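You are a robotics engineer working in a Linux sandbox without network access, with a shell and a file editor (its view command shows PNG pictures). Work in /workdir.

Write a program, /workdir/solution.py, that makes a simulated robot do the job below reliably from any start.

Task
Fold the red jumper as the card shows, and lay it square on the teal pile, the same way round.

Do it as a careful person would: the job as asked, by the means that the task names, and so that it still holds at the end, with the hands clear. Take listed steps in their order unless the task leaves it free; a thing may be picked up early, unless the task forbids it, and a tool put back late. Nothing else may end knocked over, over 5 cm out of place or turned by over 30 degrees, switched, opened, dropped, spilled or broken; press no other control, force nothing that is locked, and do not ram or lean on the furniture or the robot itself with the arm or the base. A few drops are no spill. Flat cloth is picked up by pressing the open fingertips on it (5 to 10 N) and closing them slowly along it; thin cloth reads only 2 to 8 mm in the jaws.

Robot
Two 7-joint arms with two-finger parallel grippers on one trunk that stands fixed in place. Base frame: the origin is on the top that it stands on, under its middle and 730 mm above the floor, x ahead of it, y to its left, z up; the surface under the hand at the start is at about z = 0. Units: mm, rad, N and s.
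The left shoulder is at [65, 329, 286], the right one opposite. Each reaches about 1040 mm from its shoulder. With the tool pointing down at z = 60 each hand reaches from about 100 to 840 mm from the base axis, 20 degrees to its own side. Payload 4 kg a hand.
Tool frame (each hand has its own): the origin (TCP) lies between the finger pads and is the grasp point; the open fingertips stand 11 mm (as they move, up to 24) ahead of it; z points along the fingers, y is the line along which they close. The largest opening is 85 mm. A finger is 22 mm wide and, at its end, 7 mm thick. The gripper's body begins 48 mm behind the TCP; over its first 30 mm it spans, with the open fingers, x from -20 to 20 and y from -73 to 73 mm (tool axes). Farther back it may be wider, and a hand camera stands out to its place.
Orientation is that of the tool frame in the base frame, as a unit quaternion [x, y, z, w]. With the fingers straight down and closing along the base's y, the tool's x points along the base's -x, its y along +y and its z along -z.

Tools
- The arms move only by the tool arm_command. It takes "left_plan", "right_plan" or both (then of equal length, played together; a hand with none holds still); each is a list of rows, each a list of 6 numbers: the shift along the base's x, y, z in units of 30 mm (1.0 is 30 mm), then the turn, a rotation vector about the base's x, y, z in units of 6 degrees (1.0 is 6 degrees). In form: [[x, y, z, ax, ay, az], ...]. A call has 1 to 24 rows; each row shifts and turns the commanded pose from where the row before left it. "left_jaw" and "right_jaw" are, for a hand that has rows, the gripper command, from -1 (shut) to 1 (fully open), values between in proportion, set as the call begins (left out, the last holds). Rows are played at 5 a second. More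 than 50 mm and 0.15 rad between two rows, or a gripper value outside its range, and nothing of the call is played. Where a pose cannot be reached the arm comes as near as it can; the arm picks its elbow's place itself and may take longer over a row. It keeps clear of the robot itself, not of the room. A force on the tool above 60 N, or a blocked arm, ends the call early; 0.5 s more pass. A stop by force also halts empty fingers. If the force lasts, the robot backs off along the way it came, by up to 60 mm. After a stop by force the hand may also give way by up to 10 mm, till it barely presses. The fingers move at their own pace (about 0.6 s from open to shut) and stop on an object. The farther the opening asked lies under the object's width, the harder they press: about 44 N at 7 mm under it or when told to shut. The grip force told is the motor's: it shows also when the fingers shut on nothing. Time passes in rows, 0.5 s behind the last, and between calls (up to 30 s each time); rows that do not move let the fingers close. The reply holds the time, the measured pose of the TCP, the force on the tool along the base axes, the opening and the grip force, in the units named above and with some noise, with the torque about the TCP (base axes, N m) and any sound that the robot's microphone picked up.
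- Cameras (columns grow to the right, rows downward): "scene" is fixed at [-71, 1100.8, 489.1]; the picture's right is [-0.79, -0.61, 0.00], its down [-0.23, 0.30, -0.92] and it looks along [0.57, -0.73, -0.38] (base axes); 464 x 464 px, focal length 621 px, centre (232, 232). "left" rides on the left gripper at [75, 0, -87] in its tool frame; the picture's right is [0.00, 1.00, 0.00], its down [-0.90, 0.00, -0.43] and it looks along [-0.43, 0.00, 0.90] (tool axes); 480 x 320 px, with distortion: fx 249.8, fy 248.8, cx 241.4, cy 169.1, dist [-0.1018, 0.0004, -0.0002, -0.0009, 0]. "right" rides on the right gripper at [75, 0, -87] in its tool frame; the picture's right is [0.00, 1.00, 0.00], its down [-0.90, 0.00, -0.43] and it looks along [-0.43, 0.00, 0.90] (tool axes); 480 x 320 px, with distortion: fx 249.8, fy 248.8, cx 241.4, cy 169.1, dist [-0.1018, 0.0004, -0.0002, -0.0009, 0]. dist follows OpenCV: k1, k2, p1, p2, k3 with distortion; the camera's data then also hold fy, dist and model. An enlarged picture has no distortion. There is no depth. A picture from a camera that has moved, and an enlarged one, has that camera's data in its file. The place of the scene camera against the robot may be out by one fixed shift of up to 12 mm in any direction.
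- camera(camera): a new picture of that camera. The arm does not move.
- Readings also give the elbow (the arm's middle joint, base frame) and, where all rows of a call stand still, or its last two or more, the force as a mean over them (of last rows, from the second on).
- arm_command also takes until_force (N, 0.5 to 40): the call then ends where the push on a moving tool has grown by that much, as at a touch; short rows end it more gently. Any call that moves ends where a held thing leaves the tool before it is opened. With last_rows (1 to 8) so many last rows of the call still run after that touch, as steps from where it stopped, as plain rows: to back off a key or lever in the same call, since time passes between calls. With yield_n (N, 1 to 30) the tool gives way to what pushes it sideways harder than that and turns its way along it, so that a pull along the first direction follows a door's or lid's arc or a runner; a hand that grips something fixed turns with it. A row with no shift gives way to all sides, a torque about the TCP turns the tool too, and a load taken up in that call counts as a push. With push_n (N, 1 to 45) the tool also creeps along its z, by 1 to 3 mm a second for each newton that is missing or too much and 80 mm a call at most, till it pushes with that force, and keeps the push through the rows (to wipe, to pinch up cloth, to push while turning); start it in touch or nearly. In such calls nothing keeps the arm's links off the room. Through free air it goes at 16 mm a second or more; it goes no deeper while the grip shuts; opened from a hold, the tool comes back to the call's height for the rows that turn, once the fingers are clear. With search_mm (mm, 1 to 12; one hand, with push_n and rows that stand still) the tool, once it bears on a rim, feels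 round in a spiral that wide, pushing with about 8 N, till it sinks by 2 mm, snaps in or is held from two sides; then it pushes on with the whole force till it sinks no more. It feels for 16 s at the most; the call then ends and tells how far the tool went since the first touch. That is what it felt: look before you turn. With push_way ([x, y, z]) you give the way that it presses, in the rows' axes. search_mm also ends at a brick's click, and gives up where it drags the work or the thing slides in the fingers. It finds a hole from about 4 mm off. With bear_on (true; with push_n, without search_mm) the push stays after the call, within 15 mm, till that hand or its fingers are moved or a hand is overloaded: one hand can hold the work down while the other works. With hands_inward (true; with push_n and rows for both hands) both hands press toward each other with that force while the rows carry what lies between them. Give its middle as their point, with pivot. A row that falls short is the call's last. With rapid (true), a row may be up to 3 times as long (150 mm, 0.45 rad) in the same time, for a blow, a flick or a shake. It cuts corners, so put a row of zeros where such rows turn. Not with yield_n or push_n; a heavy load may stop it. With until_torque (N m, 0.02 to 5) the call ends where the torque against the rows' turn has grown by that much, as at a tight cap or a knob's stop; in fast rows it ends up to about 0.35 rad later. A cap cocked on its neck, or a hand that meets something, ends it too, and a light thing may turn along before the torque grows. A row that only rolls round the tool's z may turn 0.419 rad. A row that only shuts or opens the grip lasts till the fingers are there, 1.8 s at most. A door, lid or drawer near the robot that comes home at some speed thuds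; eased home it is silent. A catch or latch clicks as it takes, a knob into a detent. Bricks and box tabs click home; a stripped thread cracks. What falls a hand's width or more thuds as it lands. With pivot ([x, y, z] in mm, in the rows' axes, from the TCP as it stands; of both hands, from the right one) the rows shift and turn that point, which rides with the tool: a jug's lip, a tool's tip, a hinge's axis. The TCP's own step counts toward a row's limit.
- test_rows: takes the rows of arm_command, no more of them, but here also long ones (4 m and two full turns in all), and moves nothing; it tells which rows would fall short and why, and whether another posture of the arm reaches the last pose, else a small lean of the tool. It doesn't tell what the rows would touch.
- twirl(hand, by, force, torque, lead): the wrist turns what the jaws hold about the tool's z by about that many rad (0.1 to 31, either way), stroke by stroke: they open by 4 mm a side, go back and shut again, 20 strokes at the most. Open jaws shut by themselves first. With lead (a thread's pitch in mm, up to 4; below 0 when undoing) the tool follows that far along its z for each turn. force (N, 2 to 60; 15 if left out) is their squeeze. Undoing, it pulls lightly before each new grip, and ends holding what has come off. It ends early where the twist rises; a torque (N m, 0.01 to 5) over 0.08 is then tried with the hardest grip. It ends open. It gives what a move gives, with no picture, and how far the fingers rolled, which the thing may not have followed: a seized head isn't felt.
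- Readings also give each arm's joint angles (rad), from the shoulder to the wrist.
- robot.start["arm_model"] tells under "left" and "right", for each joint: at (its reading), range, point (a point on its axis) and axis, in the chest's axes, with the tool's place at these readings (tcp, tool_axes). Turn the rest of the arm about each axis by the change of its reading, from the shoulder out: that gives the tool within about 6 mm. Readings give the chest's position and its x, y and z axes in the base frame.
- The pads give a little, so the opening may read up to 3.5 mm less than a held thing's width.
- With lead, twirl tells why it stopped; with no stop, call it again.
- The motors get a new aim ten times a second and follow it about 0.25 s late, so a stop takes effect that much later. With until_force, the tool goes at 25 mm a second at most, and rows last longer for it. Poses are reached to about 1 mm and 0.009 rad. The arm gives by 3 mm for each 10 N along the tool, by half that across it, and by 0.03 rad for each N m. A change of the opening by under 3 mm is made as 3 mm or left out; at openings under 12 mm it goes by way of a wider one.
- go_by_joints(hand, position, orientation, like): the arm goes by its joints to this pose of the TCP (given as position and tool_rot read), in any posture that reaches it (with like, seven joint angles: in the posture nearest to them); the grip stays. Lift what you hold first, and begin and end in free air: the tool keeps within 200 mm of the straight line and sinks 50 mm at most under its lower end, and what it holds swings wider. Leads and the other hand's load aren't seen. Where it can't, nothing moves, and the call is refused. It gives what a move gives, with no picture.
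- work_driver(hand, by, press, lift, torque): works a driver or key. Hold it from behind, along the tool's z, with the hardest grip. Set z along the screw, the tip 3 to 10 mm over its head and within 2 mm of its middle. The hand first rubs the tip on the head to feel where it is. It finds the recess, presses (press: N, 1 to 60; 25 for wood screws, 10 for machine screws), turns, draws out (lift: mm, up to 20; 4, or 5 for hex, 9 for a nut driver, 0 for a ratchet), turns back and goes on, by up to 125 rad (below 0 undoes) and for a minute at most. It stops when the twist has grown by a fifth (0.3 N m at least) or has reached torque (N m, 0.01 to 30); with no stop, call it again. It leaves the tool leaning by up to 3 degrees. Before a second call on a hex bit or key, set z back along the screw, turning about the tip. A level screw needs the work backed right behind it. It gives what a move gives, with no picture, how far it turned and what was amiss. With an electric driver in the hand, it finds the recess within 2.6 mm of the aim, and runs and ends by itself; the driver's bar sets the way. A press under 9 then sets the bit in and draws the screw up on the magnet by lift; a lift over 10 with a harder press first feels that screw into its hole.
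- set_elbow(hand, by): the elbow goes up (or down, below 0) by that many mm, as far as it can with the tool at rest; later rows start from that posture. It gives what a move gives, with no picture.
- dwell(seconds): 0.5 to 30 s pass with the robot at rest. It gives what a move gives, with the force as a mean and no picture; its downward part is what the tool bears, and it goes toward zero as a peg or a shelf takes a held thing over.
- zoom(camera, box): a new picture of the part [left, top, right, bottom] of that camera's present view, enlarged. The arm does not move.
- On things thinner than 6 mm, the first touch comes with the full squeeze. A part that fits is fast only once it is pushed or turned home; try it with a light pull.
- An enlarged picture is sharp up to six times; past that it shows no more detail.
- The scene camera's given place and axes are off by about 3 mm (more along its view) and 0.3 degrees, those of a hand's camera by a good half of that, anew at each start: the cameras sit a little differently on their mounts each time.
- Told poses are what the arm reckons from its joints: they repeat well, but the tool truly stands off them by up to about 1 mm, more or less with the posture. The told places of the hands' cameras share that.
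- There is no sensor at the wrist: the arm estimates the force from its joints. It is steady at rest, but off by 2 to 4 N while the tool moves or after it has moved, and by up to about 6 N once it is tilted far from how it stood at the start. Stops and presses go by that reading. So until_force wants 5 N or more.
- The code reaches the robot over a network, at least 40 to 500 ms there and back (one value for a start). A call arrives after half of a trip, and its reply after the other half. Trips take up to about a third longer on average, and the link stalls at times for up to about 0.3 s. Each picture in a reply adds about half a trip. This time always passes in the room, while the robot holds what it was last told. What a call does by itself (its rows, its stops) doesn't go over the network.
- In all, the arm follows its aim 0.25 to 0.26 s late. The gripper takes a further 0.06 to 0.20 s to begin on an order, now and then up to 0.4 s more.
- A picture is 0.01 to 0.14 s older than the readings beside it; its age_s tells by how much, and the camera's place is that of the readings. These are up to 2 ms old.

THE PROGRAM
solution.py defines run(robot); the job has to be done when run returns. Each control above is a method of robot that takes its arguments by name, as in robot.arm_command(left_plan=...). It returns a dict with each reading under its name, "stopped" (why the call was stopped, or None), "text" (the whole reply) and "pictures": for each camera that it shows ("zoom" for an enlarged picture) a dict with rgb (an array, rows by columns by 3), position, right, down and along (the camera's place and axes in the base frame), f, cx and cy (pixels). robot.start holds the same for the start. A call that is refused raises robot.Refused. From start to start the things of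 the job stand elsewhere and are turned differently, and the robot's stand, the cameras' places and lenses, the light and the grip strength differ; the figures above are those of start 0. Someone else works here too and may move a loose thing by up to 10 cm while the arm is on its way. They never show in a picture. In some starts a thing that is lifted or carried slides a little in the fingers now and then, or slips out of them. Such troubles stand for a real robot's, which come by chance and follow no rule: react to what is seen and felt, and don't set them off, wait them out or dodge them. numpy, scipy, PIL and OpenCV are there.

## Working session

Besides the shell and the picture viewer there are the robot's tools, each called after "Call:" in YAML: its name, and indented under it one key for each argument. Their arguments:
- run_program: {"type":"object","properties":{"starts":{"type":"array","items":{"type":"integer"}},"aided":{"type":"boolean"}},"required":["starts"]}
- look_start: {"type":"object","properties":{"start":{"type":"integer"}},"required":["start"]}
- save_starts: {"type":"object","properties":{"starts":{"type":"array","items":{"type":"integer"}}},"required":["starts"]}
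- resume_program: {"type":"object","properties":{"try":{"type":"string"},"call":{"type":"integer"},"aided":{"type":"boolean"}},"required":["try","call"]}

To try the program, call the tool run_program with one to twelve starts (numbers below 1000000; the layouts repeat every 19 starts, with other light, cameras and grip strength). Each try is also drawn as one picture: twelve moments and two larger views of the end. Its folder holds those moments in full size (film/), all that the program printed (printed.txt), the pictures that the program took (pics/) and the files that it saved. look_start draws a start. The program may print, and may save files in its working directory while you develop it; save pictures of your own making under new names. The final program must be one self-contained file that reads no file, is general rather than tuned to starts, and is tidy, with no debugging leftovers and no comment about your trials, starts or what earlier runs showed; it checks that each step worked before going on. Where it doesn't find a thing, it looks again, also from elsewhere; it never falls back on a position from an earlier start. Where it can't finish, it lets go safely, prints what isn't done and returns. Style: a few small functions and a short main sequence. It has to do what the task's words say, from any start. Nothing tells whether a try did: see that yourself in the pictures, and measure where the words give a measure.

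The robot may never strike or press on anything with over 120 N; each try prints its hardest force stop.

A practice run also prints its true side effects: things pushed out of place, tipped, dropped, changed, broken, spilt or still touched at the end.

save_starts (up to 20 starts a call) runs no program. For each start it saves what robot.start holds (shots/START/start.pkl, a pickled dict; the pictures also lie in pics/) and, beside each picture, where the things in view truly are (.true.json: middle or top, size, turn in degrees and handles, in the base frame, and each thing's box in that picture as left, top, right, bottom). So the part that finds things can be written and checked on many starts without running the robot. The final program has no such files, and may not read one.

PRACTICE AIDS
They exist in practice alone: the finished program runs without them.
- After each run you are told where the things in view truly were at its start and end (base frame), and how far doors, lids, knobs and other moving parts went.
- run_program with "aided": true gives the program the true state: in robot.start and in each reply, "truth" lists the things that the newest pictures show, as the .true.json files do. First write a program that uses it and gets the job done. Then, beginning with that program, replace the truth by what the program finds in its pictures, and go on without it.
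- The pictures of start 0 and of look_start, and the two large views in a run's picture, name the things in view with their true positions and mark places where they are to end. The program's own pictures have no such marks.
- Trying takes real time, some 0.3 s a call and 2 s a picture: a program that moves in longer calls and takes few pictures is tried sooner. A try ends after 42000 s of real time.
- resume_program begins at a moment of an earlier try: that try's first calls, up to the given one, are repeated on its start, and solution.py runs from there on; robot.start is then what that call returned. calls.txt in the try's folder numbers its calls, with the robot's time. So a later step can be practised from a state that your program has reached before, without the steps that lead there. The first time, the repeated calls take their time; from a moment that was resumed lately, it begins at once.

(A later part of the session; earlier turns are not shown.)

```bash
cd /workdir; for d in runs/031_start*; do echo "== $d"; grep -E "band|\[press\]|\[drew\]|RESULT|\[placed\]" $d/log.txt | cut -c1-190; done
```

```text
== runs/031_start570
[placed] t=314.3 real=3960 l:[292, 681, 70, 106, -40, -24] F[1, 2, 2] w2.9 sw-18 r:[319, 551, 73, 86, -14, 46] F[0, -3, 0] w4.9 sw45
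RESULT u -100 60 v -78 81 box [-101.3  -89.1] [66. 96.] neck [54.9 -4.3] z58.0 top 100.0 cz 71.0 pile 288.0 614.0 16
RESULT u -93 73 v -80 86 box [-94.7 -90.5] [78.8 98.4] neck [74.4 -1.6] z53.0 top 99.0 cz 70.0 pile 288.0 614.0 16
    band -5 6
[press] t=337.0 real=4300 l:[307, 620, 47, 21, -6, -2] F[0, -1, 9] w85.5 sw-4 r:[374, 181, 153, 45, 0, 0] F[2, -1, 0] w28.1 sw10
[drew] t=338.3 real=4356 l:[329, 627, 46, 16, -6, -2] F[-2, 1, 4] w85.3 sw-4 r:[374, 181, 153, 45, 0, 0] F[2, -1, 0] w28.1 sw10
RESULT u -87 81 v -80 91 box [-89.7 -90.8] [88.9 99.5] neck [83.2  0. ] z53.0 top 98.0 cz 69.0 pile 288.0 614.0 16
    band 6 6
[press] t=345.5 real=4434 l:[319, 623, 46, 22, -5, -2] F[0, 1, 7] w85.5 sw-5 r:[374, 181, 153, 45, 0, 0] F[1, -1, 0] w28.1 sw10
[drew] t=346.3 real=4468 l:[328, 627, 46, 16, -6, -2] F[-2, 0, 6] w85.3 sw-5 r:[374, 181, 153, 45, 0, 0] F[1, -1, 0] w28.1 sw10
RESULT u -86 82 v -80 91 box [-89.2 -91.6] [90.3 99. ] neck [85.4  0.4] z53.0 top 98.0 cz 69.0 pile 288.0 614.0 16
    band 7 5
RESULT u -89 81 v -81 91 box [-90.9 -87.8] [88.4 96.2] neck [84.2 -0.3] z53.0 top 91.0 cz 67.0 pile 288.0 614.0 16
== runs/031_start571
[placed] t=311.4 real=4126 l:[308, 712, 70, 127, -27, -35] F[1, -3, 1] w6.0 sw-5 r:[381, 602, 75, 103, 4, 56] F[-6, 0, -2] w5.5 sw37
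RESULT u -95 67 v -71 82 box [-103.3  -85.9] [81.4 87.1] neck [55.9 -4.6] z72.0 top 99.0 cz 69.0 pile 333.0 652.0 38
RESULT u -85 81 v -74 83 box [-92.4 -89.2] [88.7 90.8] neck [82.1  8.1] z57.0 top 96.0 cz 68.0 pile 333.0 652.0 38
    band 3 5
[press] t=333.5 real=4537 l:[357, 669, 47, 42, -5, -4] F[1, -1, 7] w85.7 sw6 r:[421, 218, 138, 45, -1, 0] F[2, 0, 0] w28.3 sw1
[drew] t=334.5 real=4585 l:[366, 677, 46, 38, -5, -4] F[-3, -2, 7] w85.7 sw8 r:[421, 218, 138, 45, -1, 0] F[2, 0, 0] w28.3 sw1
RESULT u -82 82 v -74 84 box [-90.5 -89.2] [89.9 90.8] neck [84.2  7.6] z55.0 top 97.0 cz 68.0 pile 333.0 652.0 38
    band 5 5
[press] t=340.6 real=4682 l:[358, 670, 47, 42, -5, -4] F[0, -1, 6] w85.7 sw7 r:[421, 218, 138, 45, -1, 0] F[1, 0, 0] w28.3 sw1
[drew] t=341.6 real=4733 l:[365, 676, 46, 38, -5, -4] F[-2, -3, 7] w85.7 sw8 r:[421, 218, 138, 45, -1, 0] F[1, 0, 0] w28.3 sw1
RESULT u -80 83 v -74 84 box [-86.4 -89.2] [93.1 90.4] neck [87.2  6.6] z54.0 top 97.0 cz 68.0 pile 333.0 652.0 38
    band 9 4
RESULT u -84 84 v -74 84 box [-88.9 -88. ] [93.1 90.8] neck [86.4  7.2] z55.0 top 91.0 cz 66.0 pile 333.0 652.0 38
== runs/031_start575
[placed] t=366.3 real=4776 l:[282, 410, 70, 112, -31, -28] F[2, 0, -1] w5.3 sw-18 r:[324, 286, 70, 104, -33, 10] F[-2, 1, 0] w5.9 sw57
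RESULT u -99 67 v -81 84 box [-99.3 -94.7] [70.  87.9] neck [52.8  2. ] z68.0 top 96.0 cz 68.0 pile 285.0 345.0 19
RESULT u -88 74 v -87 86 box [-89.6 -98.7] [80.1 88.5] neck [79.5  8.6] z56.0 top 94.0 cz 68.0 pile 285.0 345.0 19
    band -2 2
[press] t=395.4 real=5205 l:[307, 352, 46, 21, -6, -2] F[0, -1, 8] w85.7 sw-1 r:[371, -87, 156, 45, 0, 0] F[-1, 0, 2] w28.0 sw18
[drew] t=396.6 real=5251 l:[324, 358, 45, 20, -6, -2] F[-3, -2, 6] w85.7 sw-1 r:[371, -87, 156, 45, 0, 0] F[-1, 0, 2] w28.0 sw18
RESULT u -82 81 v -88 86 box [ -84.5 -100.6] [87.7 90.4] neck [87.7  7.8] z54.0 top 94.0 cz 68.0 pile 285.0 345.0 19
    band 9 1
RESULT u -85 80 v -88 86 box [-88.1 -95.5] [87.7 89.9] neck [87.7  7.8] z54.0 top 88.0 cz 65.0 pile 285.0 345.0 19
== runs/031_start577
== runs/031_start579
[placed] t=371.9 real=4555 l:[337, 745, 69, 99, -40, -16] F[0, 0, 0] w6.8 sw7 r:[345, 613, 74, 72, -4, 60] F[-4, 1, 1] w4.8 sw28
RESULT u -98 64 v -68 91 box [-99.7 -78.1] [74.5 95.9] neck [54.   0.8] z66.0 top 101.0 cz 70.0 pile 329.0 680.0 9
RESULT u -81 84 v -74 94 box [-84.6 -81.3] [88.5 96.6] neck [88.7 14.4] z56.0 top 100.0 cz 69.0 pile 329.0 680.0 9
    band 7 1
[press] t=395.1 real=4935 l:[361, 686, 46, 10, -6, -1] F[1, 0, 5] w85.2 sw20 r:[425, 246, 141, 45, 0, 0] F[-1, 1, 0] w27.6 sw-11
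[drew] t=396.0 real=4969 l:[369, 688, 46, 9, -6, -1] F[-3, 0, 3] w85.2 sw21 r:[425, 246, 141, 45, 0, 0] F[-2, 1, 0] w27.6 sw-11
RESULT u -80 85 v -74 94 box [-82.9 -82. ] [90.3 96.3] neck [90.8 15. ] z54.0 top 100.0 cz 68.0 pile 329.0 680.0 9
    band 10 3
RESULT u -84 85 v -73 94 box [-85.2 -77. ] [88.8 96.6] neck [89.  16.3] z53.0 top 94.0 cz 67.0 pile 329.0 680.0 9
== runs/031_start580
[placed] t=517.4 real=5772 l:[280, 688, 67, 54, -16, 16] F[-2, 0, -2] w3.2 sw-7 r:[207, 577, 72, 53, -23, 47] F[-1, 0, 0] w4.8 sw43
RESULT u -112 52 v -85 77 box [-112.8  -92.3] [55.4 91.6] neck [ 50. -10.] z55.0 top 94.0 cz 69.0 pile 230.0 644.0 -31
RESULT u -111 53 v -85 78 box [-112.1  -92.3] [55. 92.] neck [54.7 -6. ] z56.0 top 93.0 cz 68.0 pile 230.0 644.0 -31
    band -32 0
[press] t=544.4 real=6026 l:[224, 651, 47, -31, -5, 4] F[0, 2, 6] w86.0 sw-4 r:[327, 212, 155, 45, 0, 0] F[-2, -2, -1] w28.1 sw12
[drew] t=546.3 real=6075 l:[269, 621, 44, -30, -5, 3] F[-2, 3, 1] w85.2 sw-5 r:[327, 212, 155, 45, 0, 0] F[-2, -2, -1] w28.1 sw12
RESULT u -94 78 v -88 82 box [-94.2 -95. ] [82.1 99.8] neck [83.8 -6.2] z53.0 top 95.0 cz 68.0 pile 230.0 644.0 -31
    band 4 -2
[press] t=556.5 real=6140 l:[255, 630, 46, -33, -5, 3] F[-1, -1, 1] w85.7 sw-6 r:[327, 212, 155, 45, 0, 0] F[-2, -2, -1] w28.1 sw12
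[drew] t=557.7 real=6174 l:[265, 623, 45, -31, -5, 3] F[-4, 2, 2] w85.2 sw-6 r:[327, 212, 155, 45, 0, 0] F[-2, -2, -1] w28.1 sw12
RESULT u -94 79 v -88 82 box [-94.2 -95.7] [82.1 99.4] neck [84.7 -5.7] z53.0 top 95.0 cz 68.0 pile 230.0 644.0 -31
    band 4 -2
[press] t=568.0 real=6233 l:[254, 630, 46, -34, -5, 3] F[-2, 0, 3] w85.7 sw-7 r:[327, 212, 155, 45, 0, 0] F[-2, -2, -1] w28.1 sw12
[drew] t=569.2 real=6268 l:[265, 624, 45, -31, -5, 3] F[-2, 2, 2] w85.2 sw-7 r:[327, 212, 155, 45, 0, 0] F[-2, -2, -1] w28.1 sw12
RESULT u -96 79 v -88 82 box [-96.2 -96.4] [82.1 98.4] neck [85.6 -5.2] z53.0 top 88.0 cz 66.0 pile 230.0 644.0 -31
== runs/031_start584
[placed] t=417.0 real=5260 l:[325, 689, 68, 57, -36, 14] F[0, -3, -1] w5.1 sw7 r:[249, 580, 72, 50, -20, 50] F[-2, -1, -1] w4.8 sw44
RESULT u -114 48 v -75 84 box [-115.   -84.3] [51.2 86.5] neck [50.5 -0.4] z59.0 top 94.0 cz 67.0 pile 275.0 645.0 -32
RESULT u -114 50 v -78 84 box [-114.6  -85. ] [54.8 86.7] neck [54.7  2.3] z58.0 top 92.0 cz 66.0 pile 275.0 645.0 -32
    band -29 1
[press] t=445.6 real=5580 l:[272, 647, 47, -31, -5, 3] F[-2, 1, 9] w85.6 sw9 r:[375, 212, 155, 45, 0, 0] F[0, 1, -1] w27.5 sw13
[drew] t=447.6 real=5644 l:[315, 621, 45, -31, -5, 4] F[-2, 2, 2] w85.6 sw10 r:[375, 212, 155, 45, 0, 0] F[0, 1, -1] w27.5 sw13
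RESULT u -93 79 v -80 83 box [-95.  -87.1] [84.  89.6] neck [86.7  2. ] z53.0 top 96.0 cz 68.0 pile 275.0 645.0 -32
    band 7 0
RESULT u -96 78 v -81 83 box [-97.1 -84.5] [84.  86.8] neck [85.8  1.4] z53.0 top 91.0 cz 66.0 pile 275.0 645.0 -32
== runs/031_start587
[placed] t=310.7 real=4117 l:[367, 738, 69, 65, -37, 9] F[0, -1, 1] w5.2 sw8 r:[301, 623, 76, 48, -8, 61] F[1, 3, 1] w6.0 sw47
RESULT u -107 64 v -83 86 box [-111.4  -92.3] [68.9 90. ] neck [46. 10.] z58.0 top 99.0 cz 69.0 pile 325.0 688.0 -25
RESULT u -107 65 v -83 86 box [-110.6  -91.5] [68.7 89.8] neck [46.9 10.4] z58.0 top 99.0 cz 69.0 pile 325.0 688.0 -25
    band -32 6
[press] t=338.6 real=4451 l:[320, 692, 48, -19, -5, 3] F[-1, 1, 8] w86.0 sw18 r:[423, 256, 156, 45, 0, 0] F[-1, -2, -1] w28.0 sw14
[drew] t=340.3 real=4528 l:[367, 669, 45, -25, -6, 2] F[-2, 1, 3] w85.2 sw21 r:[423, 256, 156, 45, 0, 0] F[-1, -2, -1] w28.0 sw14
RESULT u -87 75 v -84 82 box [-92.4 -97.4] [85.7 86.4] neck [79.7 13.3] z56.0 top 103.0 cz 69.0 pile 325.0 688.0 -25
    band 6 2
[press] t=349.8 real=4618 l:[354, 675, 46, -23, -6, 3] F[1, 1, 4] w85.2 sw19 r:[423, 256, 156, 45, 0, 0] F[-1, -1, -1] w28.0 sw14
[drew] t=350.7 real=4656 l:[362, 672, 45, -25, -5, 2] F[-1, 3, 2] w85.2 sw19 r:[423, 256, 156, 45, 0, 0] F[-1, -1, -1] w28.0 sw14
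RESULT u -87 76 v -83 83 box [-92.4 -97.4] [86.7 86.4] neck [82.3 12.3] z55.0 top 103.0 cz 69.0 pile 325.0 688.0 -25
    band 6 3
[press] t=360.5 real=4754 l:[354, 675, 46, -22, -5, 2] F[-1, 1, 3] w85.2 sw18 r:[423, 256, 156, 45, 0, 0] F[-1, -2, -2] w28.0 sw14
[drew] t=361.4 real=4790 l:[361, 671, 45, -25, -6, 3] F[-3, 2, 3] w85.2 sw19 r:[423, 256, 156, 45, 0, 0] F[-1, -2, -2] w28.0 sw14
RESULT u -90 77 v -83 81 box [-92.6 -95.4] [87.5 86.2] neck [85.  11.4] z54.0 top 96.0 cz 66.0 pile 325.0 688.0 -25
== runs/031_start596
== runs/031_start599
[placed] t=514.4 real=6118 l:[278, 692, 68, 53, -14, 17] F[-2, 0, 4] w4.8 sw-3 r:[203, 583, 73, 51, -23, 48] F[0, -2, -1] w6.5 sw43
RESULT u -110 57 v -80 79 box [-110.7  -87. ] [61.1 84.6] neck [48.3 -4.8] z62.0 top 98.0 cz 68.0 pile 230.0 648.0 -32
RESULT u -111 57 v -81 79 box [-110.9  -87.5] [61.5 84.5] neck [49.7 -5.2] z60.0 top 95.0 cz 68.0 pile 230.0 648.0 -32
    band -37 -1
[press] t=544.3 real=6402 l:[219, 655, 46, -33, -5, 3] F[-1, -2, 7] w85.7 sw-1 r:[323, 216, 157, 45, 0, 0] F[0, -2, 0] w28.4 sw12
[drew] t=546.2 real=6450 l:[270, 623, 45, -32, -5, 3] F[-3, 0, 3] w85.2 sw-1 r:[323, 216, 157, 45, 0, 0] F[0, -2, 0] w28.4 sw12
RESULT u -79 85 v -82 87 box [-81.3 -84.7] [94.2 97.9] neck [91.  -5.3] z56.0 top 95.0 cz 67.0 pile 230.0 648.0 -32
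    band 8 -4
RESULT u -82 84 v -82 85 box [-83.8 -88.5] [92.5 96.9] neck [90.2 -5.9] z57.0 top 89.0 cz 66.0 pile 230.0 648.0 -32
== runs/031_start602
[placed] t=329.9 real=4306 l:[348, 708, 69, 91, -42, -13] F[-1, -4, 4] w3.5 sw13 r:[338, 576, 73, 70, -13, 54] F[1, 1, 0] w5.7 sw42
RESULT u -102 67 v -80 84 box [-103.8  -88.6] [70.1 87. ] neck [51.3  1.7] z58.0 top 102.0 cz 69.0 pile 330.0 645.0 0
RESULT u -101 67 v -80 82 box [-101.6  -88.6] [70.1 85.1] neck [58.3 10.7] z55.0 top 101.0 cz 68.0 pile 330.0 645.0 0
    band -20 8
[press] t=354.5 real=4675 l:[335, 645, 48, 8, -6, 0] F[-2, 0, 11] w85.6 sw20 r:[422, 212, 155, 45, 0, 0] F[1, 1, -3] w28.4 sw6
[drew] t=356.1 real=4746 l:[374, 646, 45, 0, -6, 0] F[-2, 2, 6] w85.6 sw22 r:[422, 212, 155, 45, 0, 0] F[1, 1, -3] w28.4 sw6
RESULT u -89 75 v -82 84 box [-89.7 -92.7] [84.1 86.8] neck [77.3  9.6] z55.0 top 100.0 cz 68.0 pile 330.0 645.0 0
    band 2 6
[press] t=364.3 real=4830 l:[357, 645, 46, 6, -6, 0] F[1, 0, 8] w85.6 sw21 r:[422, 212, 155, 45, 0, 0] F[1, 1, -3] w28.4 sw6
[drew] t=365.5 real=4876 l:[371, 646, 45, 0, -6, 0] F[-2, 0, 6] w85.6 sw22 r:[422, 212, 155, 45, 0, 0] F[1, 1, -3] w28.4 sw6
RESULT u -88 77 v -82 84 box [-87.8 -92.7] [88.1 86.8] neck [82.3  8.5] z53.0 top 100.0 cz 68.0 pile 330.0 645.0 0
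    band 5 5
[press] t=373.7 real=4963 l:[360, 646, 46, 6, -6, 0] F[-2, 0, 5] w85.3 sw22 r:[422, 212, 155, 45, 0, 0] F[1, 1, -3] w28.4 sw6
[drew] t=374.6 real=5000 l:[370, 646, 46, 0, -6, 0] F[-4, 1, 6] w85.6 sw23 r:[422, 212, 155, 45, 0, 0] F[1, 1, -2] w28.4 sw6
RESULT u -90 79 v -80 82 box [-89.9 -90.7] [86.1 87. ] neck [82.3  8.5] z53.0 top 93.0 cz 66.0 pile 330.0 645.0 0
== runs/031_start603
[placed] t=377.5 real=4750 l:[328, 684, 69, 56, -36, 15] F[1, 1, 1] w4.0 sw-2 r:[253, 575, 73, 50, -20, 49] F[1, 0, -1] w6.4 sw45
RESULT u -110 55 v -85 79 box [-110.6  -96.1] [56.  90.6] neck [50.3  1.4] z58.0 top 99.0 cz 68.0 pile 278.0 641.0 -32
RESULT u -98 73 v -85 77 box [-100.2  -98.6] [78.9 90.4] neck [77.4 -0.4] z53.0 top 98.0 cz 68.0 pile 278.0 641.0 -32
    band -4 3
[press] t=405.0 real=5107 l:[296, 630, 46, -29, -5, 3] F[0, 0, 7] w85.2 sw4 r:[379, 209, 155, 45, 0, 0] F[1, 0, -1] w27.6 sw15
[drew] t=406.4 real=5159 l:[314, 619, 45, -32, -5, 3] F[-1, 2, 3] w85.2 sw4 r:[379, 209, 155, 45, 0, 0] F[1, 0, -1] w27.6 sw15
RESULT u -93 82 v -85 79 box [-93.1 -98.1] [88.3 92.7] neck [86.5 -1.8] z53.0 top 97.0 cz 68.0 pile 278.0 641.0 -32
    band 7 2
[press] t=417.0 real=5252 l:[304, 625, 46, -30, -5, 3] F[-1, 1, 6] w85.2 sw4 r:[379, 209, 155, 45, 0, 0] F[0, 0, -1] w27.6 sw15
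[drew] t=418.1 real=5287 l:[313, 620, 45, -32, -5, 3] F[-2, 2, 4] w85.2 sw4 r:[379, 209, 155, 45, 0, 0] F[1, 0, -1] w27.6 sw15
RESULT u -92 84 v -87 79 box [-91.9 -97.7] [89.3 92.1] neck [88.8 -1.6] z53.0 top 97.0 cz 68.0 pile 278.0 641.0 -32
    band 9 2
RESULT u -94 83 v -88 83 box [-94.  -94.7] [89.3 89.9] neck [88.8 -1.6] z53.0 top 91.0 cz 66.0 pile 278.0 641.0 -32
```

```bash
cd /workdir && cut -c1-330 runs/031_start577/log.txt | head -120
```

```text
variant {'end': 285, 'taut': 2.6, 'drop': 0, 'comb': 20, 'land': 24, 'bite': 36, 'apart': 66, 'corner': 16, 'lag': 11, 'down': -111, 'more': 0, 'roll': -45, 'out_z': 61, 'out_roll': -12, 'line': 12, 'draw_u': 25, 'draw_z': 56.5, 'pat_u': -55, 'pat_z': 59} card [368. 472.] pile [185. 494.] 6.085616588592529 y -10.0
[heap] t=30.8 real=23 l:[361, 171, 180, 90, 3, 1] F[1, -1, 1] w40.0 sw2 r:[360, -49, 180, -90, 4, 0] F[1, -2, 2] w39.6 sw-2
    tips [349.5 154.6] [429.1  -2.4]
    elbow left 2 -> -12 [358. 159. 424.] drift [1.]
    elbow right 2 -> -12 [438.   2. 424.] drift [2.]
[down] t=55.3 real=77 l:[359, 158, 4, -93, 0, 0] F[-1, -2, 12] w30.2 sw-12 r:[439, 3, 3, -40, 0, 0] F[1, -2, 10] w30.2 sw-14
[shut] t=57.4 real=177 l:[359, 158, 4, -93, 0, 0] F[-2, 0, 11] w3.6 sw-12 r:[439, 2, 4, -40, 0, 0] F[2, 0, 8] w6.8 sw-14
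    truth centre=[357, 72, 23] own_corners=[[360, 173, 7], [455, -6, 5], [385, 33, 9], [302, 60, 3]] neck=[419, 104, 1] top_z=86 0.19
[slack] t=69.2 real=662 l:[146, 333, 325, 90, -22, 0] F[0, -3, -1] w2.9 sw22 r:[146, -283, 326, 90, -22, 0] F[0, -1, 1] w4.7 sw17
      left [0.876, -0.335, 0.616, 2.016, 0.068, 1.772, -1.895] [-21.2, 438.0, 683.9]
      right [0.953, -0.288, 0.541, 2.004, -0.028, 1.737, 1.108] [-1.9, -428.1, 690.0]
[up 0.8 3.0] t=71.9 real=812 l:[145, 360, 325, 90, -22, 0] F[0, -5, 0] w2.9 sw25 r:[147, -310, 324, 90, -23, 0] F[-1, 2, 2] w4.3 sw19
    elbow left -8 -> -18 [325. 295. 343.] drift [-5.]
    elbow right -11 -> -21 [ 325. -287.  346.] drift [2.]
[drawn] t=85.0 real=1248 l:[326, 337, 12, 70, 0, 7] F[1, -2, 1] w2.9 sw-19 r:[325, -286, 12, 110, 0, 0] F[0, 1, 2] w4.3 sw-16
      left [0.597, 0.578, 0.642, 2.456, -0.815, 0.291, -0.459] [255.9, 204.1, 636.1]
      right [0.583, 0.555, 0.572, 2.442, -0.934, 0.367, 2.744] [251.0, -212.1, 642.1]
    elbow left -19 -> -30 [324. 296. 344.] drift [0.]
[look] t=121.0 real=1443 l:[231, 120, 380, 87, 0, 6] F[0, -1, 1] w40.3 sw1 r:[231, -140, 380, -90, 0, -6] F[0, 0, 1] w39.6 sw-1
    truth centre=[262, -10, 6] own_corners=[[314, 318, 18], [339, -274, 4], [216, -177, 1], [222, 135, 1]] neck=[169, -18, 4] top_z=29 0.58
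    hem [161.3 106. ] [ 149.3 -104. ] 314.7
[down] t=132.7 real=1469 l:[145, 106, 1, -90, 2, 3] F[-2, 0, 9] w34.6 sw5 r:[133, -104, 2, -70, 5, -4] F[-2, -2, 7] w34.6 sw0
[shut] t=134.1 real=1512 l:[161, 106, 2, -90, 4, 3] F[0, -2, 10] w2.5 sw3 r:[149, -103, 3, -70, 5, -3] F[-2, -1, 9] w3.2 sw-1
    elbow left 17 -> -24 [464.  99. 417.] drift [10.]
    elbow right -12 -> -33 [ 463. -117.  341.] drift [-1.]
[flipped] t=154.2 real=2144 l:[492, 99, 9, -90, 3, 0] F[1, -1, 0] w2.5 sw-27 r:[492, -116, 9, -90, 5, 0] F[0, -2, 2] w3.2 sw-36
    elbow left -25 -> -33 [471.  99. 335.] drift [-0.]
   TROUBLE set_elbow stopped (left hand): the arm was blocked (upper arm on something outside); the commanded pose is now the measured one ['left hand out of reach, approached as far as the arm can: row 1'] [([475.0, 92.5, 30.6], [0.754, 0.749, 0.33, 1.81, -0.36, 0.583, 1.374], [273.9, 137.0, 592.0]), ([489.0, -116.4, 31.5], [1.
    elbow got -12
    elbow left -13 -> -30 [374.  98. 437.] drift [-6.]
   TROUBLE set_elbow stopped (left hand): the arm was blocked (upper arm on something outside); the commanded pose is now the measured one ['left hand out of reach, approached as far as the arm can: row 1'] [([504.1, 86.4, 29.4], [0.733, 0.754, 0.274, 1.813, -0.23, 0.456, 1.264], [279.1, 141.0, 590.9]), ([522.0, -117.7, 29.9], [
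    elbow got -9
[look] t=183.9 real=2363 l:[232, 121, 380, 87, 1, 6] F[-1, -1, 1] w40.3 sw1 r:[230, -140, 381, -90, 1, -6] F[0, -1, 1] w40.3 sw0
    truth centre=[347, -20, 5] own_corners=[[319, 305, 17], [340, -275, 5], [245, -185, 9], [234, 120, 1]] neck=[185, -32, 2] top_z=29 0.87
    spread fault -10.0 220:94/-134 280:233/-264 340:331/-320 ends 182 546
    elbow left 0 -> -12 [178.  97. 332.] drift [-5.]
    elbow right 1 -> -12 [ 185. -112.  333.] drift [-5.]
[down] t=197.9 real=2385 l:[214, 62, 2, 91, 6, -6] F[-1, 0, 6] w34.6 sw0 r:[215, -114, 1, -89, 5, 0] F[0, -2, 6] w34.6 sw-6
[shut] t=201.0 real=2470 l:[231, 63, 3, 90, 6, -6] F[-3, -2, 6] w2.5 sw-1 r:[234, -113, 2, -90, 6, 1] F[0, 0, 5] w6.5 sw-4
    elbow left -1 -> -24 [112.  83. 330.] drift [12.]
    elbow right -4 -> -15 [135. -90. 335.] drift [-7.]
[laid] t=208.4 real=2688 l:[199, 62, 9, 91, 15, -3] F[1, -1, 1] w2.5 sw-25 r:[202, -114, 8, -90, 11, -4] F[1, 0, 1] w2.9 sw-24
[look] t=233.6 real=2766 l:[231, 120, 380, 87, 0, 6] F[0, -1, 2] w40.3 sw2 r:[230, -140, 380, -90, 0, -6] F[0, -1, 1] w40.0 sw2
    truth centre=[329, -21, 5] own_corners=[[321, 300, 18], [340, -275, 5], [216, -185, 6], [208, 121, 1]] neck=[168, -34, 2] top_z=29 0.86
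    draw_back fault -13.0 160:-27/-75 220:163/-179 280:243/-270 340:333/-320 ends 162 520
    frame [165.3 -26.2] 0.43859266366712313 30:124/-119 55:179/-165 100:243/-237 160:348/-308 220:147/-142 280:132/-134 340:122/-113 ends -4 355
    elbow right 1 -> -15 [469.  35. 452.] drift [1.]
    elbow left 1 -> -12 [232. 146. 333.] drift [2.]
[down] t=252.4 real=2796 l:[226, 121, 1, 0, -1, -5] F[-1, 2, 12] w38.5 sw-1 r:[502, 94, 2, 1, 6, -6] F[0, -1, 4] w36.0 sw-22
    elbow left -1 -> -12 [226. 135. 332.] drift [2.]
    elbow got -5
[shut] t=255.7 real=2876 l:[226, 100, 3, 0, 0, -6] F[0, -3, 13] w4.3 sw-5 r:[503, 75, 3, 1, 6, -6] F[1, 0, 5] w2.5 sw-21
    elbow right -21 -> -42 [464. -57. 353.] drift [18.]
    elbow got 40
    elbow right 41 -> 54 [ 453. -110.  310.] drift [-4.]
[laid] t=266.9 real=3185 l:[227, 36, 16, 0, 6, 25] F[1, 0, 1] w3.2 sw-37 r:[503, 30, 11, -1, 9, 25] F[1, -1, 2] w2.5 sw52
    elbow right 59 -> 81 [ 351. -186.  504.] drift [-6.]
    elbow right 71 -> 72 [ 310. -186.  504.] drift [-17.]
   TROUBLE arm_command stopped in row 4 (right hand): the arm was blocked (forearm on something outside); the commanded pose is now the measured one [] [([226.7, 133.6, 175.4], [1.934, 0.126, 1.194, 2.292, -0.161, 0.813, -0.773], [48.1, 272.2, 703.1]), ([341.9, -184.6, 191.3], [-0.471, 0.974, -1.784, 2.046, 0.937, 1.466, -1.756]
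    elbow right 72 -> 75 [ 284. -186.  504.] drift [-18.]
   TROUBLE arm_command stopped in row 4 (right hand): the arm was blocked (forearm on something outside); the commanded pose is now the measured one [] [([226.5, 133.8, 179.3], [1.979, 0.119, 1.239, 2.285, -0.152, 0.829, -1.031], [47.0, 275.1, 703.2]), ([325.6, -182.6, 185.5], [-0.475, 0.976, -1.787, 2.082, 0.918, 1.435, -2.046]
    elbow right 72 -> 78 [ 271. -186.  504.] drift [-13.]
   TROUBLE arm_command stopped in row 4 (right hand): the arm was blocked (forearm on something outside); the commanded pose is now the measured one [] [([227.1, 133.7, 183.9], [2.056, 0.11, 1.319, 2.278, -0.143, 0.845, -1.381], [45.1, 278.9, 703.1]), ([304.2, -181.4, 183.1], [-0.476, 0.974, -1.827, 2.142, 0.908, 1.408, -2.48], 
Traceback (most recent call last):
  File "solution.py", line 958, in run
    fold_jumper(arms)
    ~~~~~~~~~~~^^^^^^
  File "solution.py", line 943, in fold_jumper
    points = repeat(arms, body, points, step, fault, hand)
  File "solution.py", line 827, in repeat
    points = frame.local(look(arms, frame.origin[1]))
                         ~~~~^^^^^^^^^^^^^^^^^^^^^^^
  File "solution.py", line 548, in look
    arms.move({h: way[part] for h, way in ways.items()}, jaw=40)
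    ~~~~~~~~~^^^^^^^^^^^^^^^^^^^^^^^^^^^^^^^^^^^^^^^^^^^^^^^^^^^
  File "solution.py", line 313, in move
    raise Trouble(f"a move ended {miss:.0f} mm short ({self.state['stopped'] or 'out of reach'})")
<run_path>.Trouble: a move ended 35 mm short (stopped in row 4 (right hand): the arm was blocked (forearm on something outside); the commanded pose is now the measured one)

    elbow right 73 -> 81 [ 315. -190.  493.] drift [0.]
```

```bash
cd /workdir && cat my/dry.py; for d in runs/028_start* runs/029_start* runs/030_start*; do s=${d##*start}; r=$(grep -m1 RESULT $d/log.txt | cut -c1-170); [ -n "$r" ] && echo "$d L$((s%19)) $(grep -m1 -o "'down': [-0-9]*" $d/log.txt) $r"; done | awk '{print $1,$2,$4,$7,$8,$NF}'
```

```text
"""dry run of solution.py against a fake robot with made-up silhouettes: dry.py layout..."""
import sys,os,json,glob; sys.path.insert(0,'/workdir'); sys.path.insert(0,'/workdir/my')
import numpy as np, pickle, cv2
from scipy.spatial.transform import Rotation as Rot
import solution as S
from heaps import truth
LAY={0:(558,605,288,612,-74),1:(610,670,336,649,-54),2:(554,309,273,418,-115),3:(605,410,326,434,-102),4:(411,722,122,725,-71),5:(557,318,288,343,-71),6:(614,325,331,268,-66),7:(459,474,186,491,-83),8:(613,417,334,461,-109),9:(610,702,330,678,-81),10:(508,684,228,646,-123),11:(607,362,336,388,-93),12:(555,346,272,388,-111),13:(606,684,328,644,-90),14:(561,670,278,641,-123),15:(606,446,320,398,-109),16:(604,428,323,444,-90),17:(610,620,329,684,-115),18:(563,459,285,397,-97)}
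class Fake:
    class Refused(Exception): pass
    def __init__(s,k):
        s.start=pickle.load(open(f'/workdir/shots/{k}/start.pkl','rb')); s.st=dict(s.start); s.n=0; s.sw={h:0 for h in S.HANDS}; s.said=-9; s.L=LAY[k]
    def out(s): s.st['stopped']=None; return dict(s.st)
    def fix(s,h):
        p=np.array(s.st[h+'_position']); R=Rot.from_quat(s.st[h+'_tool_rot']); w=p-R.apply([0,0,310]); a=S.Arms(s); a.state=s.st
        j=S.joint_angles(h,w,R,s.sw[h]); s.st[h+'_joint angles']=j.round(2).tolist(); s.st[h+'_elbow']=S.elbow_at(h,w,s.sw[h]).round().tolist(); d=np.linalg.norm(w-S.shoulder(h))
        o=S.OTHER[h]; ow=np.array(s.st[o+'_position'])-Rot.from_quat(s.st[o+'_tool_rot']).apply([0,0,310])
        def line(h,w): e=np.array(s.st[h+'_elbow']); return np.vstack([np.linspace(e,w,8),np.linspace(w,np.array(s.st[h+'_position'])*0.7+0.3*w,6)])
        gap=S.length(line(h,w)[:,None]-line(o,ow)[None]).min()
        cam=p+R.apply([75,0,-87]); cx,cy=s.L[:2]; near=[q.round() for q in (cam,*np.linspace(p,w,6)[1:]) if (q[2]<300 and abs(q[1]-cy)<255 and q[0]>cx-76+0.5*q[2]-50) or q[0]>cx+135-(22 if q is cam else 55)]
        e=np.array(s.st[h+'_elbow']); arm=np.vstack([np.linspace(S.shoulder(h),e,8),np.linspace(e,w,10)]); shelf=np.hypot(np.maximum(cx+135-250-arm[:,0],0),np.maximum(608-arm[:,2],0))
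        if shelf[7]<72 or shelf.min()<52: near.append(f'shelf {shelf[7]:.0f} {shelf.min():.0f}')
        if e[1]<cy-1052: near.append(f'side {e}')
        if os.environ.get('TRACE') and int(os.environ['TRACE'])>s.n>20 and s.n%2==0 and h==os.environ.get('H','right'): print(s.n,h,p.round(),w.round(),e,round(s.sw[h]),np.array2string(j,precision=2),round(shelf.min()))
        if (d>733 or d<250 or j[5]>2 or gap<125 or near) and s.n>s.said+5: s.said=s.n; print('   KIN',h,p.round(),w.round(),round(d),np.array2string(j,precision=2),'gap',round(gap),near)
    def go_by_joints(s,hand,position,orientation,like):
        s.st[hand+'_position']=position; s.st[hand+'_tool_rot']=orientation; a=S.Arms(s); a.state=s.st; p=a.pose(hand)
        s.sw[hand]=min(range(-30,70,3),key=lambda w:abs(S.joint_angles(hand,S.wrist_at(p),S.rotation(p),w)-like)[:4].sum()); s.fix(hand); return s.out()
    def set_elbow(s,hand,by):
        a=S.Arms(s); a.state=s.st; w=S.wrist_at(a.pose(hand)); z=s.st[hand+'_elbow'][2]+by; k=1 if s.sw[hand]>=0 else -1
        s.sw[hand]=k*min(range(10,90),key=lambda q:abs(S.elbow_at(hand,w,k*q)[2]-z)); s.fix(hand); return s.out()
    def arm_command(s,**a):
        n=len(a.get('left_plan',a.get('right_plan'))); assert 1<=n<=24
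        for h in S.HANDS:
            if h+'_jaw' in a: s.st[h+'_width']=max((a[h+'_jaw']+1)*42.5,7)
        for i in range(n):
            s.n+=1
            for h in S.HANDS:
                if h+'_plan' in a:
                    r=np.array(a[h+'_plan'][i]); assert np.linalg.norm(r[:3])*30<=50 and np.radians(np.linalg.norm(r[3:])*6)<=0.15,r
                    p0,R0=np.array(s.st[h+'_position']),Rot.from_quat(s.st[h+'_tool_rot']); R1=Rot.from_rotvec(r[3:]*6,degrees=True)*R0
                    s.sw[h]=float(S.drifting(h,np.array([p0-R0.apply([0,0,310]),p0+r[:3]*30-R1.apply([0,0,310])]),Rot.concatenate([R0,R1]),s.sw[h])[-1,0])
                    s.st[h+'_position']=(s.st[h+'_position']+r[:3]*30).tolist(); s.st[h+'_tool_rot']=(Rot.from_rotvec(r[3:]*6,degrees=True)*Rot.from_quat(s.st[h+'_tool_rot'])).as_quat().tolist(); s.fix(h)
        return s.out()
    def dwell(s,seconds): return s.out()
    def camera(s,camera): return s.start
def shape(polys,o):
    m=np.zeros(S.GRID.shape[:2],np.uint8)
    for p in polys: cv2.fillPoly(m,[((np.array(p)+o-S.GRID[0,0])/2)[:,::-1].round().astype(np.int32)],1)
    return S.GRID[m>0]
def patch(k):
    L=LAY[k]; t=truth(k); c=np.array(t['centre'][:2]); oc=np.array(t['own_corners'])[:,:2]; H=S.Frame(c,S.bearing(oc[0]-oc[1])-90)
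    S.find_card=lambda p,n=None:np.array([L[0]-88.,L[1]]); S.find_pile=lambda p:S.Frame(L[2:4],L[4]+90)
    S.find_tip=lambda pts,way:H.at(34,71) if way>0 else H.at(32,-100)
    def half(k,st):
        b={0:[(0,0),(0,40),(42,148),(150,148),(355,129),(355,0)],1:[(0,0),(0,40),(20,87),(355,87),(355,0)]}[min(st,1)]
        s={0:[[(42,148),(150,148),(180,330),(140,340)]],1:[[(60,80),(170,80),(150,280),(110,280)]],2:[]}[st]
        return [[(u,k*v) for u,v in p] for p in [b]+s]
    seq=[[[(-55,129),(-55,-129),(150,-148),(150,148)],[(100,-330),(140,-330),(140,330),(100,330)]]]+[half(1,a)+half(-1,b) for a,b in ((0,0),(1,0),(1,1),(2,1),(2,2))]+[[[(0,40),(10,88),(185,88),(185,-88),(10,-88),(0,-40)]]]
    def look(arms,y,level=8):
        real_look(arms,y,level); return shape(seq.pop(0),[min(arms.wall-425,260)+int(os.environ.get('DX',0)),y])
    S.look=look; S.report=lambda *a:None; _b=[(-20,8),(10,0)]; S.find_band=lambda *a:_b.pop(0)
    lp=S.largest_patch
real_look=S.look; lp=S.largest_patch
if __name__=='__main__':
    if os.environ.get('Q'): S.log=lambda *a:None
    for k in map(int,sys.argv[1:]):
        print('=====',k); patch(k); f=Fake(k); S.run(f); print('rows',f.n)
runs/028_start457 L1 -108 -101 63 37
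runs/028_start459 L3 -108 -103 57 -12
runs/028_start462 L6 -108 -97 74 24
runs/028_start464 L8 -108 -98 56 -19
runs/028_start469 L13 -108 -97 61 1
runs/028_start476 L1 -108 -97 60 37
runs/028_start492 L17 -108 -104 66 -25
runs/029_start495 L1 -108 -87 69 37
runs/029_start496 L2 -108 -100 58 -25
runs/029_start500 L6 -108 -99 59 24
runs/029_start502 L8 -108 -101 64 -19
runs/029_start503 L9 -108 -81 67 9
runs/029_start504 L10 -108 -101 65 -31
runs/029_start513 L0 -108 -89 77 16
runs/029_start515 L2 -108 -101 65 -25
runs/029_start518 L5 -108 -98 47 19
runs/029_start522 L9 -108 -99 52 9
runs/029_start527 L14 -108 -117 47 -32
runs/030_start533 L1 -108 -93 81 37
runs/030_start537 L5 -108 -92 78 20
runs/030_start541 L9 -108 -79 79 9
runs/030_start552 L1 -108 -95 75 37
runs/030_start563 L12 -108 -97 60 -21
runs/030_start564 L13 -108 -102 65 0
runs/030_start568 L17 -108 -111 54 -25
```

```bash
cd /workdir && grep -B4 -A3 TROUBLE runs/031_start580/log.txt | cut -c1-520 | head -80; echo; grep -B3 -A2 TROUBLE runs/031_start599/log.txt | cut -c1-520 | head -40; grep -c TROUBLE runs/031_start*/log.txt
```

```text
    elbow right 8 -> -12 [ 329. -156.  586.] drift [-6.]
    elbow right -3 -> -15 [ 329. -219.  601.] drift [4.]
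    elbow right 0 -> -12 [ 329. -250.  604.] drift [1.]
    elbow got 1
   TROUBLE arm_command stopped in row 4 (right hand): the arm was blocked (upper arm on something outside); the commanded pose is now the measured one [] [([171.3, 364.7, 337.3], [0.124, -0.075, 0.234, 1.97, 0.077, 1.77, -1.351], [31.0, 338.9, 706.2]), ([171.1, -235.3, 336.5], [1.822, -0.271, 1.223, 1.963, -0.056, 1.693, 0.822], [96.0, -431.0, 693.1])]
[slack] t=67.6 real=782 l:[159, 365, 317, 83, -30, 0] F[-1, 0, -1] w3.2 sw2 r:[159, -235, 316, 85, -30, 0] F[1, -1, 0] w3.2 sw22
      left [0.124, -0.075, 0.234, 1.97, 0.077, 1.77, -1.351] [31.0, 338.9, 706.2]
      right [1.822, -0.271, 1.223, 1.963, -0.056, 1.693, 0.822] [96.0, -431.0, 693.1]
--
[look] t=369.3 real=4476 l:[286, 163, 380, 90, 0, 6] F[-1, 1, -1] w40.0 sw1 r:[287, -97, 380, -90, 0, -6] F[-2, -1, 1] w40.5 sw2
    truth centre=[401, 41, 10] own_corners=[[482, -4, 5], [504, 60, 13], [273, -2, 22], [272, 75, 35]] neck=[209, 24, 2] top_z=39 0.43
    lay_sleeve right fault -33.0 30:68/-88 55:81/-88 100:87/-66 160:93/-93 220:92/-93 280:86/-77 340:80/-58 ends -7 358
    elbow right 2 -> -18 [576. -66. 480.] drift [5.]
   TROUBLE arm_command stopped in row 3 (left hand): the arm was blocked (forearm on something outside); the commanded pose is now the measured one [] [([525.2, 126.1, 165.8], [0.216, 0.541, -0.178, 1.637, -0.042, 0.853, -1.944], [271.9, 289.0, 647.0]), ([542.7, -19.8, 175.1], [0.764, 0.791, 0.59, 1.215, -0.597, 1.335, -1.676], [282.0, -126.0, 578.9])]
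<run_path>.Trouble: a move ended 104 mm short (stopped in row 3 (left hand): the arm was blocked (forearm on something outside); the commanded pose is now the measured one)
[look] t=395.2 real=4496 l:[287, 163, 381, 90, 0, 6] F[1, 0, -4] w40.0 sw1 r:[288, -97, 380, -90, 0, -6] F[0, -1, 0] w40.5 sw2
    truth centre=[401, 41, 10] own_corners=[[482, -4, 5], [504, 60, 13], [273, -2, 22], [272, 75, 35]] neck=[209, 24, 2] top_z=39 0.43
    fold_hem fault 140.0 30:68/-88 55:81/-88 100:87/-66 160:94/-91 220:94/-92 280:88/-78 340:81/-59 ends -7 358
    elbow right 2 -> -18 [576. -65. 480.] drift [5.]
    elbow left 6 -> 39 [575. 178. 380.] drift [5.]
   TROUBLE arm_command stopped in row 3 (left hand): the arm was blocked (upper arm on something outside); the commanded pose is now the measured one [] [([519.6, 129.6, 174.0], [-0.298, 0.735, -1.087, 1.709, 0.756, 0.946, -2.641], [323.1, 420.0, 602.0]), ([537.0, -20.4, 175.7], [0.757, 0.768, 0.548, 1.243, -0.56, 1.306, -1.702], [278.0, -132.0, 585.9])]
<run_path>.Trouble: a move ended 109 mm short (stopped in row 3 (left hand): the arm was blocked (upper arm on something outside); the commanded pose is now the measured one)
    elbow left 41 -> 27 [459. 175. 475.] drift [-2.]
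[look] t=428.8 real=4522 l:[286, 163, 380, 90, 0, 5] F[0, 1, -3] w40.0 sw1 r:[287, -97, 380, -90, 0, -6] F[0, 0, 0] w40.5 sw2

    elbow got -8
    elbow right 2 -> -33 [ 325. -250.  607.] drift [24.]
    elbow got 5
   TROUBLE arm_command stopped in row 4 (right hand): the arm was blocked (upper arm on something outside); the commanded pose is now the measured one [] [([167.1, 365.4, 338.9], [0.093, -0.084, 0.213, 1.976, 0.075, 1.777, -1.368], [25.9, 338.9, 704.9]), ([167.7, -237.8, 337.3], [1.82, -0.271, 1.204, 1.967, -0.049, 1.702, 0.817], [96.1, -430.9, 692.9])]
[slack] t=66.2 real=796 l:[155, 365, 318, 85, -30, 0] F[-1, -2, 0] w2.7 sw3 r:[156, -238, 316, 86, -30, -1] F[0, -1, -3] w3.6 sw22
      left [0.093, -0.084, 0.213, 1.976, 0.075, 1.777, -1.368] [25.9, 338.9, 704.9]
runs/031_start570/log.txt:0
runs/031_start571/log.txt:1
runs/031_start575/log.txt:1
runs/031_start577/log.txt:5
runs/031_start579/log.txt:0
runs/031_start580/log.txt:3
runs/031_start584/log.txt:0
runs/031_start587/log.txt:0
runs/031_start596/log.txt:9
runs/031_start599/log.txt:1
runs/031_start602/log.txt:0
runs/031_start603/log.txt:0
```

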